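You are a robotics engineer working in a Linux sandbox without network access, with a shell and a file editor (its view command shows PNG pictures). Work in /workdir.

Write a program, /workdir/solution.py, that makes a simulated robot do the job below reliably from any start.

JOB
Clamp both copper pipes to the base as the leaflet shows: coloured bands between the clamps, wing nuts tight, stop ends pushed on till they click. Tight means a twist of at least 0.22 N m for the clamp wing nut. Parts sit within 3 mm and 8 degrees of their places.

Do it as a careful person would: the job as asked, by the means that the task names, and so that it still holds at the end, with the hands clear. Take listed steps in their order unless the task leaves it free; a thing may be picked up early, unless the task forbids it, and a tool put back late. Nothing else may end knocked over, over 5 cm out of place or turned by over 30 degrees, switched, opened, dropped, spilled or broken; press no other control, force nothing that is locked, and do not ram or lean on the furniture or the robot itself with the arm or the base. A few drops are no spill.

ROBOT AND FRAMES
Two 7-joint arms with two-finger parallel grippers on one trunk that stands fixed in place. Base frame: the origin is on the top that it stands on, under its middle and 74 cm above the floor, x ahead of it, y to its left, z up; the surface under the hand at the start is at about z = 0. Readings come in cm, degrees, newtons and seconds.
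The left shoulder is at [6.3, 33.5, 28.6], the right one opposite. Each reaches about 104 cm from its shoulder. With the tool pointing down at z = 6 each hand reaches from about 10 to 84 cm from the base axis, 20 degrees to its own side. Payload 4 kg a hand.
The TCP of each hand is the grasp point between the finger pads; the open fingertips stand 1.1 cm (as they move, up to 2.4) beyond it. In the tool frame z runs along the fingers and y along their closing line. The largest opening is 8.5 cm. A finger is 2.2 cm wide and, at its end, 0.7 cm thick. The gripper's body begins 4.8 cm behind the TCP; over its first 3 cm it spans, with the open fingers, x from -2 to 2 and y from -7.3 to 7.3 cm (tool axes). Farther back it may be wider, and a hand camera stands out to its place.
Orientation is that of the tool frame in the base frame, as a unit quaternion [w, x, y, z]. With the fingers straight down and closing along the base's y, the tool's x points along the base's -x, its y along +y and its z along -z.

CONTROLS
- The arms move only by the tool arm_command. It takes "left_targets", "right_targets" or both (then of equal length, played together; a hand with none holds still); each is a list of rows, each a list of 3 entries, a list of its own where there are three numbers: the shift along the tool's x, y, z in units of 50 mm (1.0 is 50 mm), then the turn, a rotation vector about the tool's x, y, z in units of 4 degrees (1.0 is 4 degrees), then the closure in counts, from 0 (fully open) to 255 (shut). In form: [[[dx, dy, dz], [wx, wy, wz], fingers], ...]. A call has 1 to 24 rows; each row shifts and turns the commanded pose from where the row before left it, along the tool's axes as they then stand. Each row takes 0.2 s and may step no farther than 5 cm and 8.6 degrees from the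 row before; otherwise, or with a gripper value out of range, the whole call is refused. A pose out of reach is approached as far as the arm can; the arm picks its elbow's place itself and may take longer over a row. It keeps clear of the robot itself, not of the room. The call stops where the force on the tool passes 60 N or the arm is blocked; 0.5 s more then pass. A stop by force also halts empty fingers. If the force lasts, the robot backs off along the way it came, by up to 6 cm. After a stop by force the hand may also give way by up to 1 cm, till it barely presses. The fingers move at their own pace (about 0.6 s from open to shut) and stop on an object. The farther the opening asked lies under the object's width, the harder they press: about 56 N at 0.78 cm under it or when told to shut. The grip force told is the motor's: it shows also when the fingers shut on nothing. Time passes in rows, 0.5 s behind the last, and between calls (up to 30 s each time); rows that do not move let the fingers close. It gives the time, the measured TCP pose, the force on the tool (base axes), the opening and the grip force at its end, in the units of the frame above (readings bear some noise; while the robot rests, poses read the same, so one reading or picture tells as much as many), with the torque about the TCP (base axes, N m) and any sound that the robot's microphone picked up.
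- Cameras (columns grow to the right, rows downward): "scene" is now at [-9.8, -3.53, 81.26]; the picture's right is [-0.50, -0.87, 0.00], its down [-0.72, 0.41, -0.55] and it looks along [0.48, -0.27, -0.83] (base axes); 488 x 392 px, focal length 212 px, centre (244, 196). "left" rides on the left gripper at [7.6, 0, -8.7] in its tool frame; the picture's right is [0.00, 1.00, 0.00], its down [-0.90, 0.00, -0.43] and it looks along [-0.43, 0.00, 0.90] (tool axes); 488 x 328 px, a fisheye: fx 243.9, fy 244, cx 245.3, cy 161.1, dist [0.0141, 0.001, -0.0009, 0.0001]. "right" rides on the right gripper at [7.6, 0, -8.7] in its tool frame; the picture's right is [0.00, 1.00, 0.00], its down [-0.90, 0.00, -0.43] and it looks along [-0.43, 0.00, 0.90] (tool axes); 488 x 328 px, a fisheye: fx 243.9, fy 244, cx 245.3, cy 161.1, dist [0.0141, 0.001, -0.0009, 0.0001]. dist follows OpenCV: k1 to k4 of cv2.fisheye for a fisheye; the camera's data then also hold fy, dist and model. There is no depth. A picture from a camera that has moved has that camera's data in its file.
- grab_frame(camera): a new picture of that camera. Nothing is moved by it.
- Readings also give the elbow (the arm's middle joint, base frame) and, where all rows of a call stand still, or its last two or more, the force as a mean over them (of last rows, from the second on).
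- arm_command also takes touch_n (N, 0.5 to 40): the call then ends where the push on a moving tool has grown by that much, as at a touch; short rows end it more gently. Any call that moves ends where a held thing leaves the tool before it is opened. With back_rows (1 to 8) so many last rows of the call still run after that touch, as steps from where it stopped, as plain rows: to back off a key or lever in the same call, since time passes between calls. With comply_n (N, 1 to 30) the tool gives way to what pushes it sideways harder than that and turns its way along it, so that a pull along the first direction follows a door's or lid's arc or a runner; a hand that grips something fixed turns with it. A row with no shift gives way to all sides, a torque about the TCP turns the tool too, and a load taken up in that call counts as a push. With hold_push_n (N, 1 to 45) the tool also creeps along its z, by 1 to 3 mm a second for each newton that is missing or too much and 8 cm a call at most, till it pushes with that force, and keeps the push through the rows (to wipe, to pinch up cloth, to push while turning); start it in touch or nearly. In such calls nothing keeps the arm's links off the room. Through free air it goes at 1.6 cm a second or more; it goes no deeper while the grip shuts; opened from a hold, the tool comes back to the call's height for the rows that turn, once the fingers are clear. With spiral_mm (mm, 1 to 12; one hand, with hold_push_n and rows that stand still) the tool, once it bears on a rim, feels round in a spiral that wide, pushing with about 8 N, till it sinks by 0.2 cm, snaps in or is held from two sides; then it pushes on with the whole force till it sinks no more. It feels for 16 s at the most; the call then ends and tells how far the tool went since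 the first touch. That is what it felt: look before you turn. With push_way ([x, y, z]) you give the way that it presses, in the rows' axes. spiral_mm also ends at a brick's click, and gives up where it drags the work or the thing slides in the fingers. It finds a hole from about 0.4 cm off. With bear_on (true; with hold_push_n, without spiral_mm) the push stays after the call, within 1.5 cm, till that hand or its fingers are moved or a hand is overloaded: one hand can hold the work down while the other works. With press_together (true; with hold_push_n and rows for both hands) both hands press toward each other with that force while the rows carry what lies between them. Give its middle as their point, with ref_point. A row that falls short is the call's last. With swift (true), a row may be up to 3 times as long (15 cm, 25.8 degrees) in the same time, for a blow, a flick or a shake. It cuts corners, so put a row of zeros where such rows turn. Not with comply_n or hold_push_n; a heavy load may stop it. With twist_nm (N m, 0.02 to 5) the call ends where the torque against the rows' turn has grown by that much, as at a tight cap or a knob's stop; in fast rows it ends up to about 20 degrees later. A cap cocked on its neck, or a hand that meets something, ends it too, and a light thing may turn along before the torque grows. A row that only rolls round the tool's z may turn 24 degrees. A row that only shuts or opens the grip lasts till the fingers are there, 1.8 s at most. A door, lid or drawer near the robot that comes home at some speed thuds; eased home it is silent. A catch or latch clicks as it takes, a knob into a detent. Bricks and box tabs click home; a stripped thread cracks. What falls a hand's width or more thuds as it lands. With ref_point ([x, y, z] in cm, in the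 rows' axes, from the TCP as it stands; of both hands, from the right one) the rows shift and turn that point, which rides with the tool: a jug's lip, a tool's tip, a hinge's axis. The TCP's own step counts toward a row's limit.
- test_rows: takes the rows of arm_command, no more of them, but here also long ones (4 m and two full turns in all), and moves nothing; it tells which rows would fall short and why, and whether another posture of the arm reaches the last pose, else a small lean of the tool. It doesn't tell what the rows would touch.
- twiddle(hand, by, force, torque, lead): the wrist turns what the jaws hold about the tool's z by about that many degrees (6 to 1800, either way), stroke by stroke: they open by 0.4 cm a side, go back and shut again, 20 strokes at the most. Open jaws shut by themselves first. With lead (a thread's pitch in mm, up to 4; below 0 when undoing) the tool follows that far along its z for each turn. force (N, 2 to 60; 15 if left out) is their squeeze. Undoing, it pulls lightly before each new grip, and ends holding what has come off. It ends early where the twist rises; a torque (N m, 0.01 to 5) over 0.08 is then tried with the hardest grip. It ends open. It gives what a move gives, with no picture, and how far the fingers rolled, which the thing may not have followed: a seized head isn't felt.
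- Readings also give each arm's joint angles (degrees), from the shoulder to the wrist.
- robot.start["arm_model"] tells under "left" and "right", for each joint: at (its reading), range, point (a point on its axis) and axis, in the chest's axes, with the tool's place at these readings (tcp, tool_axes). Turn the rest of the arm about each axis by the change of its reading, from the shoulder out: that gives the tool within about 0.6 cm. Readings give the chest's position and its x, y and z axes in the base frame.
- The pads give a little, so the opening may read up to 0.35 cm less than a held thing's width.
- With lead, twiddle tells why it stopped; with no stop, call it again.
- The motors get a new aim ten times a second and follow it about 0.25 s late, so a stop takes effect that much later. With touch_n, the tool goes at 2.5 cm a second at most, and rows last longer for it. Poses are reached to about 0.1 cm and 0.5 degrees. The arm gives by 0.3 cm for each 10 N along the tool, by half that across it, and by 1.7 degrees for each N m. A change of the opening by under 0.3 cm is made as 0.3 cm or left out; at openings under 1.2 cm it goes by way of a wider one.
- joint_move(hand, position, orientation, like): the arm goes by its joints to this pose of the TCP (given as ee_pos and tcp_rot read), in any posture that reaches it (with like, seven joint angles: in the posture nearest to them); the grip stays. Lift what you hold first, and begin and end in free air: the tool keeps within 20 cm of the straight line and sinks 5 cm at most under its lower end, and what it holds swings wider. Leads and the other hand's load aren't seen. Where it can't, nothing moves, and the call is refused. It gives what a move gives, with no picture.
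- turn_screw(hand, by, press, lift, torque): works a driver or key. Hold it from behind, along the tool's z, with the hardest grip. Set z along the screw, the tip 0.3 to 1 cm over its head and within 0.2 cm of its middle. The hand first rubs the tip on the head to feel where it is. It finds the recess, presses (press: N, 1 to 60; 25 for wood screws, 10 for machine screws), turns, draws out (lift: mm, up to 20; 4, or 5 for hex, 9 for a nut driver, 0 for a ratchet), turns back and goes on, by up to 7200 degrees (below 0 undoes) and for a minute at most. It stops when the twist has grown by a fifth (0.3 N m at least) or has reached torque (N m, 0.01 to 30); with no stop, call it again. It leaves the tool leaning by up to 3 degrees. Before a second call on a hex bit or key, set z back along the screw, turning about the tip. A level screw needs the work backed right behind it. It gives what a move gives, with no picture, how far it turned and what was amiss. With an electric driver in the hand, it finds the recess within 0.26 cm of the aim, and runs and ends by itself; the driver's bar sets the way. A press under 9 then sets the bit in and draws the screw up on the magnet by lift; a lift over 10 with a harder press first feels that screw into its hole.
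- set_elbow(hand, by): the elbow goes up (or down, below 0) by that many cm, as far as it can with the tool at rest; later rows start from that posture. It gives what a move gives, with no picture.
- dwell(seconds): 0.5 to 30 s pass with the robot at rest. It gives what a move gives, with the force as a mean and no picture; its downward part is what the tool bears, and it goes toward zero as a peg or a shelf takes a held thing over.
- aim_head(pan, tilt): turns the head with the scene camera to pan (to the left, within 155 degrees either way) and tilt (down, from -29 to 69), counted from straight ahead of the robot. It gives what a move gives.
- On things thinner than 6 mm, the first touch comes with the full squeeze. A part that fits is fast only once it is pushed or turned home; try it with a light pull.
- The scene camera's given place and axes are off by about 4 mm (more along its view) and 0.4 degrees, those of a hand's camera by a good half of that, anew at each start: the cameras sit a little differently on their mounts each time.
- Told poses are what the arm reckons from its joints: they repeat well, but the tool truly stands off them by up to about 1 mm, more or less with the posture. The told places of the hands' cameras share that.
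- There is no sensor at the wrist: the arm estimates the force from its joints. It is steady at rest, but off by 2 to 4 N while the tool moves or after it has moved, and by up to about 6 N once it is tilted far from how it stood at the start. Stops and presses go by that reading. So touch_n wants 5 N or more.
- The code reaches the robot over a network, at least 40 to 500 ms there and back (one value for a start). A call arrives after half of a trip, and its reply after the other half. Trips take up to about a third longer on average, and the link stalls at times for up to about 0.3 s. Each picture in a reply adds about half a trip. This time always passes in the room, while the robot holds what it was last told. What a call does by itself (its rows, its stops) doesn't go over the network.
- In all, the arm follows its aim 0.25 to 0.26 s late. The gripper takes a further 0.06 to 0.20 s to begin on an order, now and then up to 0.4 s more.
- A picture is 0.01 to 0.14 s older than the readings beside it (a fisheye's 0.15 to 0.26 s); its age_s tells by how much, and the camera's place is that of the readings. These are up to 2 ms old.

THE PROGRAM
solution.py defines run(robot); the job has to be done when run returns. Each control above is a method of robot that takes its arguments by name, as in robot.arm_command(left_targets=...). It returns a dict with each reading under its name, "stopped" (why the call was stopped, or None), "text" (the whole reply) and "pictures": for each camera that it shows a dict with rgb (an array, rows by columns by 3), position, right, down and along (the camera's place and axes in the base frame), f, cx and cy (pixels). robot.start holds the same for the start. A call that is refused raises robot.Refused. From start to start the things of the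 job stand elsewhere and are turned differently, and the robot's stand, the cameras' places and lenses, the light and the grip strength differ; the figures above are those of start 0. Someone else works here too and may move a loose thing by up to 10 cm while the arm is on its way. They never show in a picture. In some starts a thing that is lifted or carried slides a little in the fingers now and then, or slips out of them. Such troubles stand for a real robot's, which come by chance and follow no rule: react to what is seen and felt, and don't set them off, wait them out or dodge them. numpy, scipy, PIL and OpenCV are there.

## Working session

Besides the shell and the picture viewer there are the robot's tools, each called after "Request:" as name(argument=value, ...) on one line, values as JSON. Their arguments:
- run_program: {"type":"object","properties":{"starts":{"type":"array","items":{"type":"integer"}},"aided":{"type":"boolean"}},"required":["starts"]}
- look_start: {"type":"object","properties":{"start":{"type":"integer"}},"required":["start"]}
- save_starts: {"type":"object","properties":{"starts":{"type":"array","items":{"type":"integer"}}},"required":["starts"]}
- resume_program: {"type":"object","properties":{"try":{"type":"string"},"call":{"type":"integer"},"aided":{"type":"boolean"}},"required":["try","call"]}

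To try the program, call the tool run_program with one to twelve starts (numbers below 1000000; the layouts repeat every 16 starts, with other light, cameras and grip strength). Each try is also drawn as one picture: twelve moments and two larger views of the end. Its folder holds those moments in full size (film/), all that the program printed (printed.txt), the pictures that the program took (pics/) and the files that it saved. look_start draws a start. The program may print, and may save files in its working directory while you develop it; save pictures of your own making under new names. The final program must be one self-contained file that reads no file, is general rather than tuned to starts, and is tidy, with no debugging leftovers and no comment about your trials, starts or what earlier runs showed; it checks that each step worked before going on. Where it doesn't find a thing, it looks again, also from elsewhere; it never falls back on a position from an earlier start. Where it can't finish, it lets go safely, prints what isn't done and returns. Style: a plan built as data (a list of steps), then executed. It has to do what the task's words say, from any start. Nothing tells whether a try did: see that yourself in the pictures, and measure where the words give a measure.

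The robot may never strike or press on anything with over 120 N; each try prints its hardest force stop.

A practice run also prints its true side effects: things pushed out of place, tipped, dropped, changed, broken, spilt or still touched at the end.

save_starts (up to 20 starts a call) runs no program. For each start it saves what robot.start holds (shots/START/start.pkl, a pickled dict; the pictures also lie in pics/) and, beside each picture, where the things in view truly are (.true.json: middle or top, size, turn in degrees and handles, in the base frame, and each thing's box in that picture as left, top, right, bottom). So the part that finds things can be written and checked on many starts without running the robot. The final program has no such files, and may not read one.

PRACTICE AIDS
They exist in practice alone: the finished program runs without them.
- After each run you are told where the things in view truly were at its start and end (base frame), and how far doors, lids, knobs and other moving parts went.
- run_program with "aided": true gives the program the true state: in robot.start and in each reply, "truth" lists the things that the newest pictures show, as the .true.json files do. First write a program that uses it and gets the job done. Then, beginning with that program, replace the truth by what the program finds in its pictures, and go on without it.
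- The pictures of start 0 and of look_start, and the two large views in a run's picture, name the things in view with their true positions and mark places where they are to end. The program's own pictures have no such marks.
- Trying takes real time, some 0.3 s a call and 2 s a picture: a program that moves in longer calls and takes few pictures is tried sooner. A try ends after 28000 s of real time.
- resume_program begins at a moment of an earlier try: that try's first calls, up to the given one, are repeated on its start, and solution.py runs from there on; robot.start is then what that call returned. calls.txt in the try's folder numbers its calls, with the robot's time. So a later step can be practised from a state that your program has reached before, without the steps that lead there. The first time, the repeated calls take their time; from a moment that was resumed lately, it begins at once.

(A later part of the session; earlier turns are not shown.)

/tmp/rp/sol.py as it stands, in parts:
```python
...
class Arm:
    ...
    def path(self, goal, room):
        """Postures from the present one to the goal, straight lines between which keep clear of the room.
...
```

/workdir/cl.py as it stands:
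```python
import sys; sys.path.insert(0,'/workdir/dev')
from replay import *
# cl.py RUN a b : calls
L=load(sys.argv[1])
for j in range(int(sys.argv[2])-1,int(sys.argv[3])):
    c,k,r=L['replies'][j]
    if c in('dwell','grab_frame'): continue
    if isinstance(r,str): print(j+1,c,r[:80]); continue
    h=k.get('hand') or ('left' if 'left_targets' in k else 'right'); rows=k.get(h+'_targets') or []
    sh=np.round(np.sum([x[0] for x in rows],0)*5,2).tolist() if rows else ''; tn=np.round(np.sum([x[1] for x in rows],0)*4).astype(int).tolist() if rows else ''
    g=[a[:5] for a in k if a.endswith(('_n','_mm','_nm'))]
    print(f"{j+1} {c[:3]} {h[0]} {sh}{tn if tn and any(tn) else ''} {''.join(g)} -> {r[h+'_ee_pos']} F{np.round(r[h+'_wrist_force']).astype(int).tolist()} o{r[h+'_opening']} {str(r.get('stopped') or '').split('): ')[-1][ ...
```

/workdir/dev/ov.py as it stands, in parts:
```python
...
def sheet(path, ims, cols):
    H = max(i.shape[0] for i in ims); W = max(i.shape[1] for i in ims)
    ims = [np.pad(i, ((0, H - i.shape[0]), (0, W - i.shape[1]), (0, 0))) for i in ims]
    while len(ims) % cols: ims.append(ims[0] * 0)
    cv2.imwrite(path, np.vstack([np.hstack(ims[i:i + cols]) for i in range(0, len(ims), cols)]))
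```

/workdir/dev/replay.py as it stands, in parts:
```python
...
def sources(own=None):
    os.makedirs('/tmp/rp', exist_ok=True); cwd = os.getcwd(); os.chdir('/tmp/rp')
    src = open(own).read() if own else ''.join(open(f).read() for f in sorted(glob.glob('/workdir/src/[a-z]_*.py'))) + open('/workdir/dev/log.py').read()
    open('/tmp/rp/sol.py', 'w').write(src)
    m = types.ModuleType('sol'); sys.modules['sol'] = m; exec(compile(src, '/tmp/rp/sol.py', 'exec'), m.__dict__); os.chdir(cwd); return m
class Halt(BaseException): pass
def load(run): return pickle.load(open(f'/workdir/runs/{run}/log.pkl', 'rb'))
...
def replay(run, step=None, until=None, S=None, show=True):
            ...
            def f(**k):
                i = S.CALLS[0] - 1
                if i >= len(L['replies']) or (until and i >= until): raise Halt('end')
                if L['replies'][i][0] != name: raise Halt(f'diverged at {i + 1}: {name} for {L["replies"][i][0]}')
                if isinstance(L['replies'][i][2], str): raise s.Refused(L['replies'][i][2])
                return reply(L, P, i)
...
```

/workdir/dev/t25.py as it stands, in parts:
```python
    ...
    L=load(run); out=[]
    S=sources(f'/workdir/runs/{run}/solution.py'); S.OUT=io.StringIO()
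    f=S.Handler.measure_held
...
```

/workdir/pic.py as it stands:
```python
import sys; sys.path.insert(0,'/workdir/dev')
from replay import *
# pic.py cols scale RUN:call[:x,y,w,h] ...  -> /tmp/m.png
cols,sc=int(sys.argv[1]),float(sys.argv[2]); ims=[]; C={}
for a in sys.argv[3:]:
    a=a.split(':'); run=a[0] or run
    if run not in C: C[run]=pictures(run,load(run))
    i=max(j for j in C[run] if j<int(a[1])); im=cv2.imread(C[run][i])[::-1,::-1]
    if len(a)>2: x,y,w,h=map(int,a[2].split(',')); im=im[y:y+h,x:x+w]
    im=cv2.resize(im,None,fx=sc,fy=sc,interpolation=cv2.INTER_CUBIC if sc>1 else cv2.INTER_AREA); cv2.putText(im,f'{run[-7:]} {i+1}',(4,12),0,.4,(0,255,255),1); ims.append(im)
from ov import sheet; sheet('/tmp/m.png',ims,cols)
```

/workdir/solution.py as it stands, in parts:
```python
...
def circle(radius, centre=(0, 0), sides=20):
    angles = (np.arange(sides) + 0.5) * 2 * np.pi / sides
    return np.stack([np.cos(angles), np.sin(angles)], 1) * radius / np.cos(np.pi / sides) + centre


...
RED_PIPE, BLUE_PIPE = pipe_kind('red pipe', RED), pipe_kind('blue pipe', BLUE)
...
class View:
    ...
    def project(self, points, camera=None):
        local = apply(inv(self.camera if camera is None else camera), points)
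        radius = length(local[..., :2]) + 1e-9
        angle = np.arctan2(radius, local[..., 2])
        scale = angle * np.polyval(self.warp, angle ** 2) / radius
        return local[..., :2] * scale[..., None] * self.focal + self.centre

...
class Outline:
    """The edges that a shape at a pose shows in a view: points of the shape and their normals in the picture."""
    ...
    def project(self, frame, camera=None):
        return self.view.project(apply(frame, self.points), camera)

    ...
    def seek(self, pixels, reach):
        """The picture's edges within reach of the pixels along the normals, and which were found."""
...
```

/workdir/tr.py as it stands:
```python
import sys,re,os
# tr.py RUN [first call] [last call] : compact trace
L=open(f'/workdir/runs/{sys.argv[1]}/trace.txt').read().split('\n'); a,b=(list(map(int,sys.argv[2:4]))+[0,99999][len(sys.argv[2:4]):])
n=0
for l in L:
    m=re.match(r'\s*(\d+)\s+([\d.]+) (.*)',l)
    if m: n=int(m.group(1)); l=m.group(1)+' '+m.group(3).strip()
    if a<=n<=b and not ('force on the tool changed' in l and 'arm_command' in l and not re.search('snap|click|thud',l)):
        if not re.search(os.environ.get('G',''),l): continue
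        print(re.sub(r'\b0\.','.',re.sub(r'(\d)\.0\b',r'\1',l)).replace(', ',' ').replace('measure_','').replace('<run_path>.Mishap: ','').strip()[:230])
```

```bash
cd /workdir; python3 tr.py 042_start157 150 720 | grep -v -E ' base \[' | cut -c1-170
```

```text
154 take left lean 15 open 2.17 q[-4 23 -3 117 25 41 76] final
157 held [.15 -.17 -.03][-.2 -1.1 0] s0.86 at [31.31 21.84 11.4]
166 held [.06 .01 -.13][.1 .5 0] s0.96 at [31.34 21.86 4.61]
172 feel_in [-.02 .11 -.22][-.3 .3 .1] F[-1 2 0] q[37 32 1 131 23 28 32] cpu 5
176 fitted True [.02 -.02 0][.3 0 .5] s1
176 STEP 5 lay the blue pipe in the shells cpu 39
176 choose pipe [42.9 7.1 1.9] up[0 0 1] .86
180 inspect left pipe [43 7.1 1.9] up[0 0 1] .91 moved [.1 .4]
188 * arm_command stopped in row 4 (left hand): the held thing left the tool; the comman
188 RECOVER stopped in row 4 (left hand): the held thing left the tool; the commanded pose is now the measured one ['run' 'action' 'put_on' 'fetch' 'take' 'lift' 'move' '
191 STEP 5 lay the blue pipe in the shells cpu 39
195 search blue pipe True
195 choose pipe [43.1 6.9 1.9] up[0 0 1] .85
199 inspect left pipe [43.1 6.9 1.9] up[0 0 1] .90 moved [.1 .2]
204 take left lean 15 open 2.17 q[42 38 -1 88 12 65 37] final
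207 held [-.03 -.17 -.02][-.1 0 .2] s0.97 at [35.14 22.14 11.44]
213 held [-.02 .07 -.01][.1 0 -.2] s0.98 at [34.9 22.07 4.59]
219 feel_in [.04 -.01 .03][.1 -.2 .3] F[-1 2 1] q[36 34 2 125 22 32 36] cpu 6
223 fitted True [-.08 -.19 0][.3 0 -.1] s0.99
223 STEP 6 centre the bands between the clamps cpu 48
227 fitted True [-.11 -.01 0][-.4 0 -.6] s0.97
227 fitted True [0 .01 0][-.4 .1 0] s0.99
243 fitted True [-.01 .08 0][0 -.1 .1] s0.98
243 fitted True [.01 .02 0][0 .1 .2] s0.98
243 STEP 7 put an upper shell on stud 1 cpu 53
243 choose shell [12.5 -7.3 .9] up[0 0 -1] .95
248 inspect left shell [12.7 -7.3 .9] up[0 0 -1] .98 moved [.2 .2]
253 take left lean 0 open 6.73 q[78 27 -3 109 2 43 -20] final
257 held [-.13 .15 -.1][.1 0 -.1] s0.99 at [33.34 15.9 10.96]
263 held [-.01 .01 -.01][-.1 0 .1] s0.99 at [33.12 16.01 7.08]
266 feel_in [-.07 -.02 .06][-.1 0 -.1] F[0 1 1] q[33 30 2 130 -3 20 -119] cpu 4
270 fitted True [-.09 -.07 0][-.1 -.1 .3] s1
270 STEP 8 put an upper shell on stud 2 cpu 59
270 choose shell [9.2 45.6 .9] up[0 0 -1] .94
276 inspect left shell [9.2 45.5 .9] up[0 0 -1] .99 moved [.1 .5]
282 take left lean 30 open 6.73 q[-92 21 2 135 -9 53 -6] final
287 held [-.03 -.09 -.03][.1 0 -.2] s0.99 at [33.17 27.95 10.93]
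296 held [.2 -.07 .15][-.1 0 .1] s0.99 at [33.25 27.91 6.92]
301 feel_in [-.06 -.04 .06][-.1 -.2 0] F[1 3 3] q[38 37 0 127 36 42 20] cpu 3
305 fitted True [-.03 .04 0][0 -.1 -.1] s0.95
305 STEP 9 put a cover plate on stud 1 cpu 65
305 choose plate [37.6 -9.6 .5] up[0 0 1] .95
312 inspect right plate [37.4 -9.5 .5] up[0 0 1] .86 moved [.2 .8]
320 take right lean 0 open 7.49 q[37 26 0 113 0 41 -36] final
323 held [.03 -.01 -.15][-.7 -.9 -.4] s0.99 at [33.22 15.98 10.62]
332 held [0 .01 0][0 0 0] s0.99 at [32.97 15.92 6.65]
337 feel_in [.04 .01 .18][0 -.2 0] F[-1 -1 1] q[59 49 -3 81 2 50 28] cpu 4
341 fitted True [.02 -.05 0][-.5 0 -.1] s0.98
341 STEP 10 put a cover plate on stud 2 cpu 72
341 choose plate [19.8 44.7 .5] up[0 0 1] .93
349 inspect left plate [19.8 44.8 .5] up[0 0 1] .92 moved [.1 .6]
355 take left lean 30 open 7.52 q[-7 22 0 134 23 51 18] final
359 held [-.07 -.05 -.05][0 0 0] s0.98 at [33.08 28.01 10.56]
368 held [0 0 0][0 0 -.1] s0.98 at [33.14 27.96 6.72]
374 feel_in [.02 -.01 .11][0 -.1 .1] F[0 1 3] q[38 36 0 126 35 43 21] cpu 4
378 fitted True [.05 .11 0][.3 -.1 -.6] s0.99
378 STEP 11 start a wing nut on stud 1 cpu 80
378 choose nut [31.2 55.2 0] up[0 0 1] .81
383 inspect left nut [31.3 55.2 0] up[0 0 1] .78 moved [.1 .6]
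388 take left lean 0 open 3.88 q[-22 20 25 123 -13 40 52] final
392 held [-.18 .12 -.12][-.1 0 .2] s0.94 at [33.32 15.79 10.07]
397 held [-.03 -.01 -.02][.3 0 -.5] s0.91 at [33.14 15.95 6.2]
399 feel_in [.02 -.07 .05][-.2 -.1 -.2] F[0 0 2] q[34 24 2 128 -2 27 -120] cpu 4
405 STEP 12 tighten the wing nut on stud 1 cpu 85
464 * arm_command stopped in row 5 (left hand): the torque grew by the amount asked; the
472 draw_up True free -.13 .27 .3 .31 .21 .25 .17 .09 .56 o1.67 q[49 26 23 129 -21 29 -38]
477 fitted True [-.09 -.13 0][-.1 -.1 25.1] s0.88
477 STEP 13 start a wing nut on stud 2 cpu 87
477 choose nut [60.3 42.1 1] up[-.9 0 -.4] .83
481 RECOVER the wing nut is not seen where it was ['run' 'action' 'start_nut' 'fetch' 'take' 'inspect' 'fail']
483 STEP 13 start a wing nut on stud 2 cpu 91
498 search wing nut False
498 choose nut [43.3 -13.3 1] up[-.9 0 -.4] .90
505 inspect right nut [43.1 -13.3 1] up[-.9 0 -.4] .88 moved [.2 .7]
511 * arm_command stopped in row 4 (right hand): the held thing left the tool; the comma
511 RECOVER stopped in row 4 (right hand): the held thing left the tool; the commanded pose is now the measured one ['run' 'action' 'start_nut' 'fetch' 'take' 'lift' 'mov
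514 STEP 13 start a wing nut on stud 2 cpu 94
519 search wing nut True
519 choose nut [43.3 -14.6 1] up[-.9 0 -.4] .87
524 inspect right nut [43.3 -14.6 1] up[-.9 0 -.4] .88 moved [0 1.9]
529 take right lean 40 open 3.88 q[-9 29 -4 129 -71 40 -35] stage [43 -13 0]
531 held [-.03 .03 -.02][-.4 0 .6] s0.9 at [43.25 -14.53 11.04]
538 set_down nut [43 -13 0] up[0 0 1] .70
543 inspect right nut [43.1 -12.8 0] up[0 0 1] .77 moved [.2 1.3]
548 take right lean 0 open 3.88 q[30 28 2 106 -2 46 -115] final
552 held [.03 -.04 -.46][1.1 -.5 1.1] s0.86 at [33 27.95 10.46]
561 held [-.01 -.01 -.01][.2 0 -.3] s0.83 at [32.91 27.97 6.14]
568 feel_in [.05 -.28 .48][.5 -.2 -.9] F[2 1 8] q[64 59 -3 51 2 68 114] cpu 4
575 held [-.06 -.01 -.04][-.3 0 .4] s0.89 at [33.08 27.97 10.02]
584 held [.01 .04 .01][-.2 0 .3] s0.83 at [33.09 27.85 6.06]
591 feel_in [.18 -.15 .35][.6 -.2 .8] F[4 0 8] q[64 60 -4 50 3 69 116] cpu 4
598 held [-.11 .02 -.08][.2 0 -.2] s0.9 at [33.12 28.01 10.08]
607 held [.13 .02 -.16][-.9 1.3 -.3] s0.83 at [32.95 28.02 6.4]
618 held [-.02 -.04 -.02][.3 0 -.4] s0.89 at [32.88 27.89 9.59]
625 held [-.02 .04 -.02][.1 0 -.2] s0.82 at [33.04 27.98 6.25]
628 * arm_command stopped in row 1 (right hand): it sank and bears again or is held fro
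628 feel_in [-.21 .14 -.19][.4 -.8 -.2] F[-1 1 2] q[66 60 -3 51 5 67 112] cpu 9
634 STEP 14 tighten the wing nut on stud 2 cpu 117
687 * arm_command stopped in row 23 (right hand): the torque grew by the amount asked; t
688 draw_up True free .06 .7 o1.6 q[68 61 4 47 -4 72 -58]
693 fitted True [-.03 -.35 0][.1 -.1 4.5] s0.78
693 STEP 15 clear the way for the stop ends cpu 119
693 STEP 16 push a stop end onto the red pipe cpu 119
693 choose end [14.1 12.4 1.6] up[0 0 1] .95
701 inspect left end [14 12.5 1.6] up[0 0 1] .94 moved [.1 .1]
707 take left lean 15 open 3.04 q[31 27 -54 127 26 54 157] final
715 touch_end [31.27 8.84 3.87][-126 -129 0] F[0 -1 0] q[57 43 -2 97 3 39 30]
718 held [.04 -.16 .03][-.2 0 .3] s0.94 at [30.79 40.4 11.54]
718 fitted True [.18 0 0][0 0 0] s0.95
```

```bash
cd /workdir; python3 cl.py 042_start157 561 634 | cut -c1-130; python3 pic.py 4 1.6 042_start157:553:130,60,230,200 :562:130,60,230,200 :576:130,60,230,200 :585:130,60,230,200 :599:130,60,230,200 :608:130,60,230,200 :619:130,60,230,200 :626:130,60,230,200
```

```text
562 arm r [-0.12 -0.03 -0.15]  -> [32.99 27.91 8.45] F[1 2 2] o3.88  
563 arm r [-0.11 0.06 -0.18]  -> [33.17 27.86 8.62] F[0 1 2] o3.88  
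564 arm r [0.07 0.11 -0.01]  -> [33.07 28.05 8.69] F[-1 0 2] o3.88  
565 arm r [-0.03 -0.08 0.06]  -> [33.08 27.99 8.67] F[-1 2 1] o3.88  
566 arm r [-0.02 -0.02 0.04]  -> [33.22 27.86 8.51] F[0 0 2] o3.88  
567 arm r [0.12 0.09 1.18] touch -> [33.09 27.98 8.49] F[-1 0 2] o3.88 the force on the tool cha 
568 arm r [0 0 0.0] hold_spira -> [33.15 27.69 8.41] F[2 1 8] o3.84  
569 arm r [0 0 0.15]  -> [33.13 27.7 8.41] F[0 0 10] o3.84  
570 arm r [0 0 0.08][0 0 240]  -> [33.01 27.73 8.4] F[1 1 10] o3.84  
571 arm r [-0.03 -0.02 -1.5] touch -> [32.8 27.56 9.19] F[0 0 -2] o3.84  
572 arm r [-0.07 -0.01 -3.18]  -> [32.87 27.53 12.35] F[0 -2 -1] o3.84  
573 joi r   -> [33.11 28.0 12.31] F[-1 0 -1] o3.84  
576 arm r [0.04 -0.03 0.02][0 0 -1]  -> [33.05 27.92 12.37] F[0 1 0] o3.84  
577 arm r [-0.02 -0.03 3.83] touch -> [33.05 28.06 8.71] F[-1 1 3] o3.84  
578 arm r [-0.01 -0.09 0.17]  -> [33.04 28.1 8.69] F[-2 1 6] o3.84  
579 arm r [-0.02 -0.13 0.15]  -> [33.05 28.08 8.67] F[-1 2 5] o3.84  
580 arm r [-0.01 -0.11 0.13]  -> [33.05 27.95 8.59] F[-1 2 5] o3.84  
581 arm r [-0.02 0.02 0.05]  -> [33.12 27.86 8.37] F[-1 1 4] o3.84  
582 arm r [0.05 0.11 -0.17]  -> [33.11 27.85 8.38] F[1 1 2] o3.84  
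585 arm r [0.07 0.13 -0.2][0 0 -1]  -> [33.0 27.96 8.39] F[1 1 1] o3.84  
586 arm r [-0.03 0.01 -0.18]  -> [33.0 27.92 8.56] F[0 -1 0] o3.84  
587 arm r [-0.03 0.05 -0.01]  -> [33.11 27.99 8.62] F[2 0 1] o3.84  
588 arm r [0.08 -0.02 0.05]  -> [33.01 27.98 8.62] F[2 0 2] o3.84  
589 arm r [-0.02 -0.01 0.05]  -> [33.0 28.0 8.6] F[2 0 2] o3.84  
590 arm r [-0.04 -0.05 1.33] touch -> [32.93 28.04 8.43] F[-1 0 3] o3.84 the force on the tool cha 
591 arm r [0 0 0.0] hold_spira -> [33.21 27.82 8.22] F[4 0 8] o3.84  
592 arm r [0 0 0.15]  -> [33.17 27.83 8.22] F[4 0 10] o3.84  
593 arm r [0 0 0.08][0 0 240]  -> [33.04 27.89 8.19] F[0 -1 8] o3.84  
594 arm r [-0.03 -0.02 -1.5] touch -> [32.81 27.73 8.84] F[0 1 -2] o3.84  
595 arm r [-0.06 -0.02 -3.49]  -> [32.87 27.76 12.46] F[0 1 -1] o3.84  
596 joi r   -> [33.03 27.99 12.3] F[-1 1 0] o3.84  
599 arm r [0.06 -0.05 0.07]  -> [32.96 27.9 12.25] F[-1 0 2] o3.84  
600 arm r [-0.02 -0.01 3.8] touch -> [32.98 28.0 8.49] F[-3 0 1] o3.84  
601 arm r [0.01 -0.06 0.04]  -> [32.99 27.98 8.5] F[-2 -1 1] o3.84  
602 arm r [0.02 -0.04 0.05]  -> [32.94 27.89 8.41] F[-1 -1 1] o3.84  
603 arm r [-0.03 0.05 -0.04]  -> [32.92 27.9 8.42] F[-1 0 1] o3.84  
604 arm r [-0.05 0.04 -0.03]  -> [32.99 27.99 8.47] F[1 0 0] o3.84  
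605 arm r [0.02 -0.05 0.02]  -> [33.02 27.98 8.49] F[1 1 0] o3.84  
608 arm r [-0.01 0 0.12][1 -1 0]  -> [32.99 27.92 8.34] F[0 -1 3] o3.84  
609 arm r [-0.03 0.06 -0.02]  -> [33.05 28.06 8.38] F[2 -1 2] o3.84  
610 arm r [0.03 -0.08 0.02]  -> [32.99 27.95 8.32] F[2 1 2] o3.84  
611 arm r [-0.03 0.03 -0.04]  -> [32.96 27.93 8.44] F[-1 0 1] o3.84  
612 arm r [-0.06 0.05 0.08]  -> [33.08 28.02 8.33] F[-1 0 1] o3.84  
613 arm r [0.09 -0.04 1.27] touch -> [33.15 28.04 8.25] F[0 1 2] o3.84 the force on the tool cha 
614 arm r [0 0 0.0] hold_spira -> [32.79 28.04 8.17] F[1 -3 10] o3.84  
615 arm r [0 0 -0.19]  -> [32.78 28.05 8.18] F[1 0 6] o3.84  
616 arm r [-0.33 -0.05 -3.89]  -> [32.9 27.94 11.67] F[0 0 0] o3.84  
619 arm r [-0.15 0.03 -0.41]  -> [33.01 27.9 12.06] F[-2 0 -1] o3.84  
620 arm r [0.08 0.03 3.76] touch -> [33.02 28.0 8.36] F[2 1 1] o3.84  
621 arm r [0 -0.03 0.06]  -> [33.05 27.99 8.33] F[0 0 1] o3.84  
622 arm r [0.03 -0.02 0.03]  -> [33.01 27.97 8.22] F[-1 2 0] o3.84  
623 arm r [-0.01 0 -0.08]  -> [33.01 27.96 8.31] F[-1 2 0] o3.84  
626 arm r [0.04 0 -0.04]  -> [33.0 27.97 8.35] F[-1 1 0] o3.84  
627 arm r [0.05 -0.02 1.31] touch -> [32.98 27.91 8.18] F[0 0 2] o3.84 the force on the tool cha 
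628 arm r [0 0 0.0] hold_spira -> [32.76 28.1 7.45] F[-1 1 2] o3.84 it sank and bears again  
629 arm r [0 0 0.15]  -> [32.77 28.11 7.45] F[-1 0 4] o3.84  
630 arm r [0 0 0.08][0 0 240]  -> [32.83 28.3 7.32] F[1 3 -1] o3.84  
631 arm r [0 -0.07 -1.5] touch -> [32.6 28.22 7.34] F[-1 2 0] o3.84 the force on the tool cha 
632 arm r [0.05 -0.24 0.03]  -> [32.61 28.22 7.34] F[-5 0 1] o3.84  
633 arm r [0 0 0.0]  -> [32.6 28.22 7.33] F[0 2 0] o5.24  
634 arm r [0.02 -0.36 -7.99]  -> [32.96 28.21 15.35] F[-1 0 -1] o5.24  
```

View /tmp/m.png

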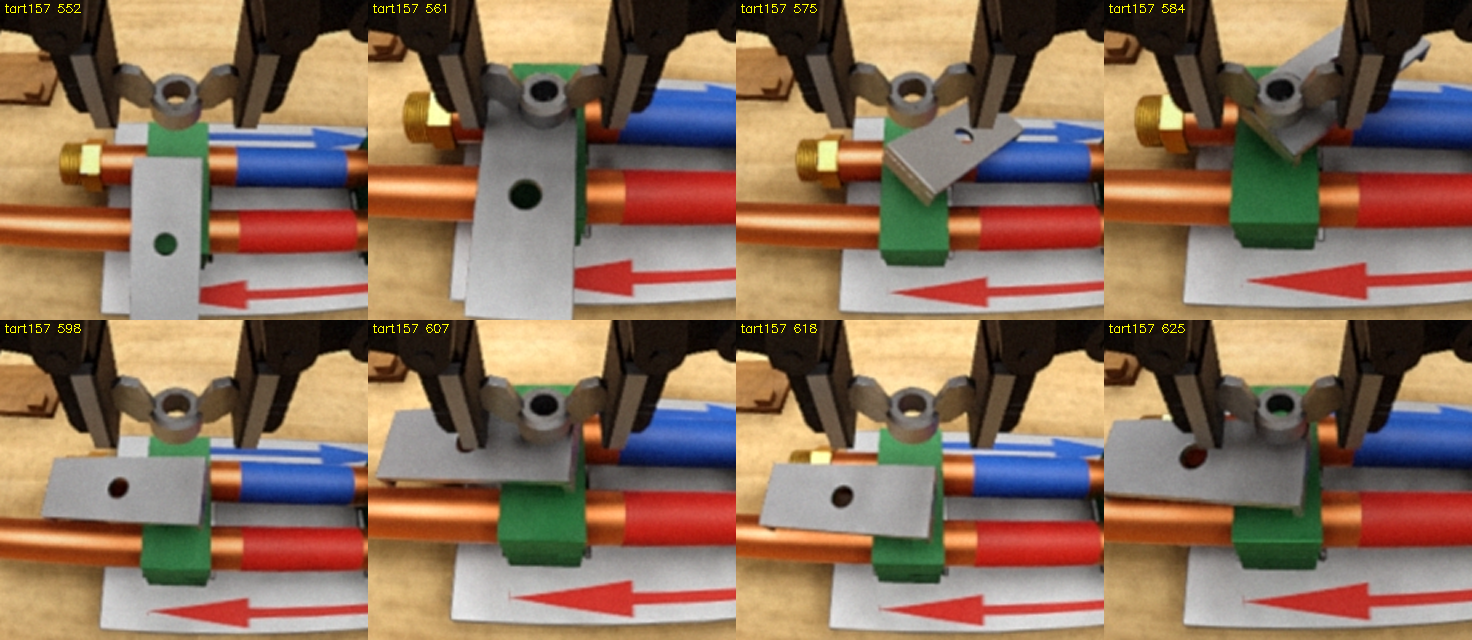

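```bash
cd /workdir; python3 pic.py 4 0.75 042_start157:379 :384 :393 :398 :411 :478 :482 :489 :494 :499 :506 :553; python3 cl.py 042_start157 374 392 | cut -c1-130
```

```text
374 arm l [1.52 -0.04 2.7] touch -> [33.07 27.13 5.7] F[0 1 3] o7.52 the force on the tool cha 
375 arm l [0 0 0.0]  -> [33.06 27.14 5.69] F[0 2 2] o8.51  
376 arm l [-4.03 0.03 -6.91]  -> [33.09 27.15 13.76] F[-1 2 0] o8.51  
379 arm l [0 0 0.0]  -> [33.11 27.15 13.72] F[-1 2 0] o5.32  
380 joi l   -> [33.66 38.08 11.01] F[0 0 -1] o5.32  
381 joi l   -> [32.68 55.34 10.76] F[0 2 0] o5.32  
384 arm l [-1.44 0.06 4.49][0 0 1]  -> [31.26 55.18 6.27] F[0 1 0] o5.32  
385 arm l [0.02 0.01 3.51] touch -> [31.29 55.15 2.73] F[1 2 1] o5.32  
386 arm l [-0.01 -0.01 -0.03]  -> [31.26 55.15 2.73] F[1 3 0] o5.32  
387 arm l [0 0 0.0]  -> [31.26 55.16 2.75] F[0 2 0] o3.88  
388 arm l [0.02 0.02 -10.0]  -> [31.19 55.15 12.82] F[0 2 -2] o3.88  
389 joi l   -> [38.47 35.65 12.52] F[1 2 -1] o3.88  
390 joi l   -> [33.18 15.96 12.72] F[0 2 -1] o3.88  
```

View /tmp/m.png

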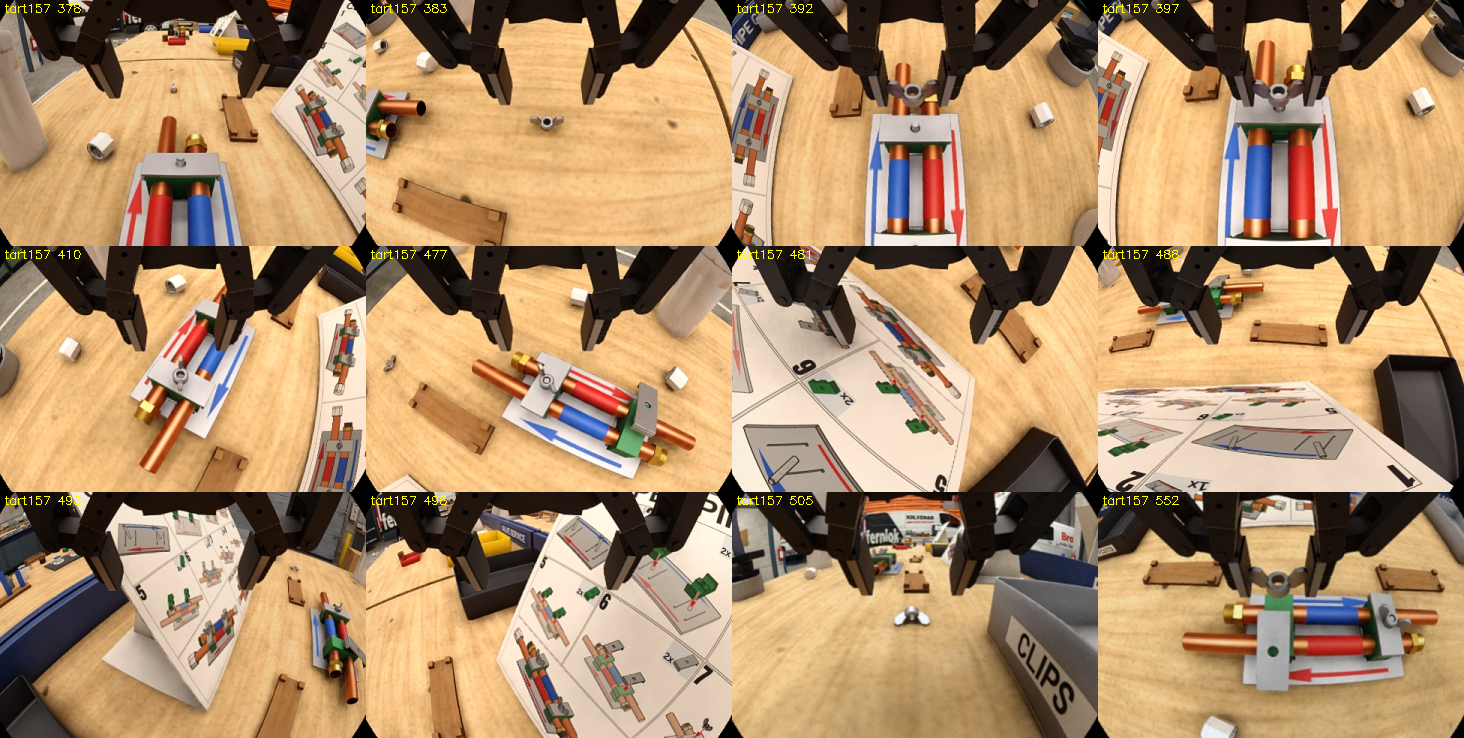

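```bash
cd /workdir; python3 - <<'E'
import sys; sys.path.insert(0,'dev')
from replay import *
L=load('042_start157')
for j in list(range(404,416))+list(range(455,478)):
    c,k,r=L['replies'][j]
    if c in('dwell','grab_frame'): continue
    rows=k.get('left_targets') or []
    tn=np.round(np.sum([x[1] for x in rows],0)*4).astype(int).tolist()[2] if rows else ''
    print(j+1,c[:3],tn,r['t'],r['left_ee_pos'],np.round(r['left_wrist_force']).astype(int).tolist(),r['left_ft_torque'],r['left_opening'],np.round(r['left_joint angles']).astype(int).tolist(),r.get('heard') or '')
print([ (j+1,r.get('heard')) for j,(c,k,r) in enumerate(L['replies']) if not isinstance(r,str) and r.get('heard')])
E
G='base' python3 tr.py 042_start157 370 560; ls runs/042_start157/film; python3 pic.py 2 2.5 042_start157:411:100,0,300,260 :478:160,80,300,230
```

```text
405 arm 0 734.1 [32.92, 16.2, 16.15] [1, 1, -1] [-0.1, 0.25, -0.2] 5.21 [-22, 35, -77, 121, 41, 58, 72] 
406 arm 0 735.0 [32.91, 16.21, 16.1] [0, 1, -1] [-0.06, 0.12, -0.18] 5.21 [-21, 35, -77, 121, 41, 58, 72] 
407 joi  737.6 [29.73, 17.51, 12.55] [0, 2, 1] [-0.14, 0.07, -0.18] 5.21 [5, 25, -39, 122, 21, 49, 50] 
408 joi  740.2 [33.1, 16.0, 14.59] [-2, 3, -2] [-0.39, -0.08, -0.16] 5.21 [31, 16, -1, 123, 1, 42, 27] 
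411 arm 0 744.2 [33.19, 16.06, 9.54] [0, 1, 1] [-0.09, 0.11, -0.06] 5.21 [31, 22, -1, 127, 1, 30, 28] 
412 arm 0 746.0 [33.19, 16.1, 7.51] [0, 0, 1] [-0.01, 0.21, -0.1] 5.21 [31, 25, -1, 128, 1, 26, 27] 
413 arm 0 747.3 [33.21, 16.08, 7.52] [0, 0, 0] [-0.03, 0.23, -0.11] 5.21 [31, 25, -1, 128, 1, 27, 27] 
414 arm 0 748.8 [33.06, 15.97, 7.55] [-2, -1, 1] [-0.11, 0.33, -0.12] 1.56 [31, 25, -1, 128, 1, 27, 27] 
415 arm 63 751.3 [33.03, 15.97, 7.53] [-3, -2, 3] [-0.06, 0.19, -0.15] 1.56 [18, 27, -18, 128, 18, 28, 73] 
416 arm 0 753.0 [33.03, 15.97, 7.52] [1, 1, 0] [-0.07, 0.23, -0.19] 5.24 [18, 27, -18, 128, 18, 28, 73] 
456 arm 7 868.2 [33.1, 15.94, 7.46] [-3, -1, 0] [-0.06, 0.01, -0.15] 1.56 [26, 26, -8, 128, 8, 27, 42] 
457 arm 0 869.5 [33.21, 16.08, 7.48] [-1, 1, 1] [-0.17, -0.08, -0.15] 5.24 [25, 26, -8, 128, 8, 27, 43] 
458 arm -180 873.2 [33.19, 16.05, 7.53] [1, 2, 1] [-0.12, 0.3, -0.25] 5.24 [64, 30, 43, 129, -37, 34, -90] 
459 arm 0 874.5 [33.08, 16.03, 7.53] [-1, 1, 0] [-0.13, 0.43, -0.25] 1.56 [64, 30, 43, 129, -37, 34, -90] 
460 arm 179 880.0 [33.1, 15.92, 7.45] [-3, 0, 0] [-0.06, 0.14, -0.03] 1.56 [25, 26, -9, 128, 9, 27, 40] 
461 arm 0 881.3 [33.24, 16.06, 7.56] [0, 2, 0] [-0.18, 0.1, -0.19] 5.24 [25, 26, -9, 128, 9, 27, 41] 
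462 arm -180 885.0 [33.24, 16.04, 7.56] [-1, 2, -1] [-0.1, 0.05, -0.13] 5.24 [63, 30, 43, 129, -38, 34, -89] 
463 arm 0 886.4 [33.08, 16.02, 7.53] [-2, 0, 0] [-0.03, 0.4, -0.11] 1.56 [64, 30, 43, 129, -38, 34, -89] 
464 arm 179 888.6 [33.12, 16.05, 7.52] [-1, 1, -1] [-0.13, -0.02, -0.11] 1.56 [58, 28, 34, 129, -31, 32, -67] 
465 arm 5 889.7 [33.13, 16.07, 7.52] [0, 1, 2] [-0.05, 0.04, 0.27] 1.6 [57, 28, 33, 129, -30, 31, -64] 
466 arm 5 890.8 [33.15, 16.09, 7.52] [0, 1, 1] [-0.04, 0.09, 0.3] 1.6 [56, 28, 32, 129, -28, 31, -61] 
467 arm 5 891.9 [33.16, 16.07, 7.52] [2, 3, 0] [-0.27, 0.05, 0.31] 1.63 [54, 27, 30, 129, -27, 31, -57] 
468 arm 5 893.0 [33.14, 16.04, 7.52] [2, 0, -1] [-0.06, 0.18, 0.21] 1.67 [54, 27, 29, 129, -26, 30, -53] 
469 arm 5 894.0 [33.15, 16.04, 7.52] [0, 1, 1] [-0.1, 0.0, 0.25] 1.67 [52, 27, 27, 128, -25, 30, -49] 
470 arm 5 895.1 [33.13, 16.04, 7.52] [0, 2, 0] [-0.27, 0.06, 0.17] 1.67 [51, 27, 26, 128, -23, 30, -46] 
471 arm 5 896.2 [33.13, 16.04, 7.52] [0, -1, 0] [0.09, 0.17, 0.09] 1.67 [50, 27, 24, 128, -22, 29, -42] 
472 arm 5 897.3 [33.11, 16.03, 7.52] [0, 2, 2] [-0.09, 0.21, 0.56] 1.67 [49, 26, 23, 129, -21, 29, -38] 
473 arm 0 898.6 [33.11, 16.03, 7.52] [0, 1, 0] [-0.12, 0.21, -0.1] 5.24 [49, 26, 23, 129, -21, 29, -38] 
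474 arm 0 899.5 [33.11, 16.03, 7.51] [0, 1, 0] [-0.12, 0.21, -0.1] 5.24 [49, 26, 23, 129, -21, 29, -38] 
475 arm 0 901.0 [33.11, 16.04, 15.59] [0, 1, -2] [-0.12, 0.16, -0.14] 5.24 [56, 15, 29, 123, -10, 44, -48] 
478 arm 0 906.2 [33.12, 16.05, 15.52] [-1, 1, -2] [-0.17, 0.15, -0.15] 8.51 [56, 15, 29, 123, -11, 44, -48] 
[(772, 'snap'), (829, 'snap')]
378 base [.02 -.05 -.05][0 0 0] s0.99 at [33.2 21.96 -.04]
392 base [-.09 .05 .03][0 0 0] s0.98 at [33.11 22 0]
397 base [-.01 -.01 .04][0 0 0] s0.99 at [33.1 22 .03]
410 base [.05 .09 -.1][0 0 .2] s1 at [33.15 22.09 -.07]
477 base [-.02 -.08 -.01][0 0 .3] s0.96 at [33.13 22.01 -.07]
552 base [-.08 -.04 .09][0 0 -.2] s0.86 at [33.05 21.96 .02]
00_0s.png
01_48s.png
02_103s.png
03_159s.png
04_253s.png
05_392s.png
06_600s.png
07_781s.png
08_969s.png
09_1153s.png
10_1428s.png
11_1728s.png
```

View /tmp/m.png

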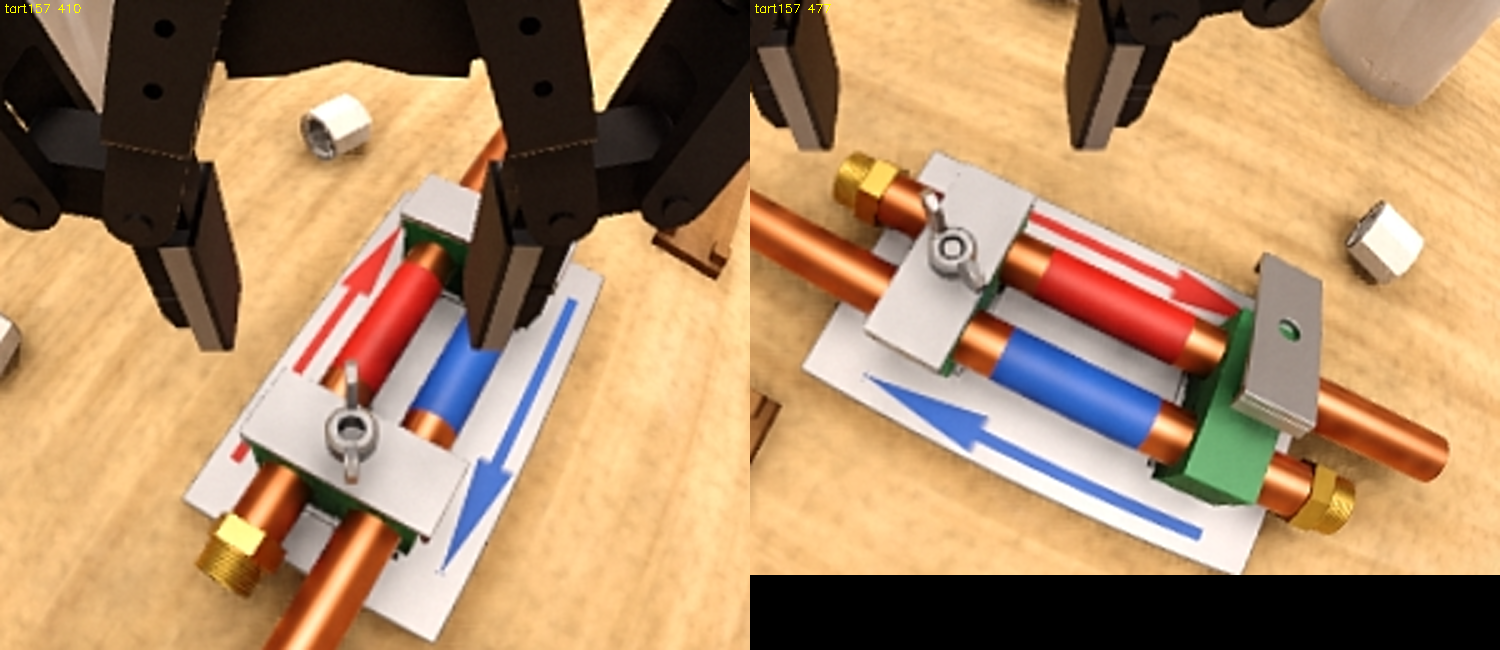

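```bash
cd /workdir; ls v pics | head -60; grep -h draw_up runs/042_*/trace.txt runs/041_*/trace.txt | sed 's/.*draw_up//; s/ q\[.*//' | tr '\n' ';' | cut -c1-2500; python3 tr.py 042_start159 125 200 | grep -v -E ' base \[|held' | cut -c1-150; G='fitted|RECOVER|STEP' python3 tr.py 042_start163 740 800;  G='fitted|RECOVER|STEP' python3 tr.py 042_start165 690 800
```

```text
pics:

v:
a.png
all0.png
all1.png
b.png
 True free 0.0 0.45 0.35 0.29 0.28 -0.02 0.33 0.41 0.58 o1.73; True free -0.03 0.94 o1.76; True free -0.07 0.34 0.23 0.26 0.09 0.2 0.08 0.42 0.44 0.54 o1.69; True free -0.11 0.33 0.26 0.51 o1.6; True free -0.04 0.53 o1.6; True free -0.13 0.27 0.3 0.31 0.21 0.25 0.17 0.09 0.56 o1.67; True free 0.06 0.7 o1.6; True free 0.02 0.28 0.74 o1.68; True free 0.09 0.39 0.34 0.26 0.37 0.36 0.64 0.62 0.66 o1.68; True free 0.09 0.43 0.38 0.4 0.32 0.33 0.32 0.28 0.64 0.79 o1.68; True free 0.07 0.46 0.49 0.35 0.37 0.34 0.18 0.51 0.59 0.68 o1.68; True free -0.28 0.17 0.12 0.22 0.3 o1.58; True free -0.03 0.37 0.56 o1.58; True free 0.08 0.56 0.53 0.64 o1.72; True free 0.12 0.21 0.67 0.6 0.89 o1.68; True free -0.08 0.36 0.52 o1.6; True free -0.14 0.4 0.36 0.36 0.33 0.13 0.08 0.31 0.31 0.56 o1.68; True free 0.1 0.48 0.57 0.32 0.88 o1.68; True free 0.01 0.43 0.4 0.4 0.17 0.19 0.53 0.55 0.56 0.51 0.64 o1.68; True free 0.18 0.63 0.43 0.25 0.26 0.2 0.46 0.62 0.7 0.59 1.05 o1.67; True free 0.04 0.43 0.22 0.53 0.62 o1.6; True free -0.25 0.3 0.49 o1.65; True free 0.11 0.6 0.59 0.62 0.4 0.44 0.41 0.25 0.66 0.91 o1.68; True free -0.01 0.51 0.37 0.4 0.37 0.48 0.55 o1.6; True free 0.05 0.55 0.6 0.5 0.37 0.29 0.37 0.51 0.51 0.56 0.69 o1.72; True free 0.2 0.66 0.59 0.65 0.71 0.78 o1.68; True free -0.05 0.36 0.36 0.37 0.33 0.18 0.15 0.31 0.59 o1.68; True free 0.12 0.53 0.8 o1.68; True free -0.08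 0.16 0.41 0.58 o1.6; True free 0.12 0.5 0.63 0.66 0.42 0.48 0.36 0.34 0.52 0.7 o1.71; True free -0.04 0.66 o1.68; True free -0.06 0.43 0.27 0.45 0.64 o1.68; True free -0.02 0.32 0.33 0.32 0.18 0.14 0.28 0.38 0.5 0.71 o1.68; True free -0.01 0.37 0.51 0.5 0.41 0.22 0.17 0.18 0.46 0.52 0.56 o1.68; True free -0.21 0.3 0.24 0.41 o1.6; True free -0.03 0.51 0.58 o1.6; True free 0.27 0.64 0.79 0.58 0.35 0.36 0.16 0.4 0.66 0.46 0.65 0.95 o1.71; True free -0.09 0.24 0.49 o1.6; True free -0.08 0.26 0.31 0.35 0.5 o1.6; True free 0.02 0.34 0.35 0.29 0.22 0.36 0.36 0.35 0.43 0.6 o1.71; True free 0.07 0.56 0.43 0.92 o1.71; True free 0.03 0.52 0.38 0.49 0.67 o1.71; True free 0.08 0.68 o1.59; True free -0.24 0.23 0.21 0.14 0.16 -0.01 0.14 0.24 0.55 o1.67; True free -0.19 0.25 0.23 0.2 0.12 0.07 0.29 0.29 0.36 0.39 o1.72; True free 0.0 0.47 0.73 o1.72; True free -0.04 0.34 0.41 0.57 o1.68;
132 feel_in [-.03 -.15 .2][-.5 -.3 -1.1] F[-1 -4 11] q[67 64 3 49 -3 66 -156] cpu 4
136 fitted True [.08 .05 0][.2 .2 -1.4] s0.99
136 STEP 3 clear the way for the pipes cpu 34
146 inspect left plate [36.2 4.7 .5] up[0 0 1] .92 moved [.1 .3]
155 take left lean 0 open 7.49 q[42 28 -2 109 2 43 -34] stage [48 23 0]
160 set_down plate [48 23 .5] up[0 0 1] .70
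160 STEP 4 lay the red pipe in the shells cpu 36
160 choose pipe [45.7 43.8 1.9] up[0 0 1] .83
164 RECOVER the red pipe is not seen where it was ['run' 'action' 'put_on' 'fetch' 'take' 'inspect' 'fail']
167 STEP 4 lay the red pipe in the shells cpu 37
171 search red pipe True
171 choose pipe [45.7 43.9 1.9] up[0 0 1] .84
175 inspect left pipe [45.6 43.9 1.9] up[0 0 1] .85 moved [.1 .3]
184 STEP 4 lay the red pipe in the shells cpu 39
188 search red pipe True
188 choose pipe [45.6 43.7 1.9] up[0 0 1] .87
192 inspect left pipe [45.6 43.7 1.9] up[0 0 1] .84 moved [.1 .2]
197 take left lean 0 open 2.15 q[-17 26 -3 108 2 45 94] final
743 STEP 18 push a stop end onto the blue pipe cpu 130
753 fitted False [0 0 0][0 0 0] s0.64
757 fitted False [0 0 0][0 0 0] s0.58
761 fitted False [0 0 0][0 0 0] s0.47
783 fitted True [.31 0 0][0 0 -.6] s0.7
789 fitted True [-.28 0 0][0 0 1] s0.71
700 fitted True [.11 .04 0][.1 -.1 31.5] s0.94
700 STEP 15 clear the way for the stop ends cpu 120
700 STEP 16 push a stop end onto the red pipe cpu 120
746 fitted False [0 0 0][0 0 0] s0.61
748 RECOVER the pipe's end is not seen where it was ['run' 'action' 'push_on' 'feel_in' 'line_up' 'aim']
756 STEP 16 push a stop end onto the red pipe cpu 131
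763 fitted False [0 0 0][0 0 0] s0.47
767 fitted False [0 0 0][0 0 0] s0.48
771 fitted False [0 0 0][0 0 0] s0.33
791 fitted True [-.14 0 0][0 0 -.5] s0.92
798 fitted True [.4 0 0][0 0 -1.5] s0.69
```

```bash
cd /workdir; cat > dev/t37.py <<'E'
import sys; sys.path.insert(0,'/workdir/dev')
from replay import *
from ov import sheet
ims=[]
for run,step,calls in (('042_start163',18,(753,783,789)),('042_start165',16,(746,791,798))):
    S=sources(f'/workdir/runs/{run}/solution.py'); f=S.track
    def tr(view,shape,frame,ranges,spread,others=(),axes=None):
        r=f(view,shape,frame,ranges,spread,others,axes)
        if S.CALLS[0] in calls and shape in (S.RED_PIPE.shape,S.BLUE_PIPE.shape):
            o=S.Outline(view,shape,r[0],others); px=o.project(r[0]); ok=o.seek(px,1.0)[1]
            im=cv2.resize(view.rgb[...,::-1].astype(np.uint8),None,fx=2,fy=2,interpolation=cv2.INTER_CUBIC)
            for (x,y),k in zip((px+.5)*2-.5,ok): cv2.circle(im,(int(round(x)),int(round(y))),1,(255,255,0) if k else (255,0,255),-1)
            ims.append(im[:500,250:730]); print(run,S.CALLS[0],r[1],len(px))
        return r
    S.track=tr
    replay(run,step,max(calls)+1,S,show=False)
sheet('/tmp/m.png',ims,3)
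E
python3 dev/t37.py
```

```text
push a stop end onto the blue pipe: the pipe's end is not seen where it was
042_start163 783 0.6973684210526315 304
042_start163 789 0.713855421686747 331
halt: end
042_start165 746 0.6103896103896104 304
push a stop end onto the red pipe: the pipe's end is not seen where it was
042_start165 791 0.9217877094972067 359
042_start165 798 0.686046511627907 258
halt: end
```

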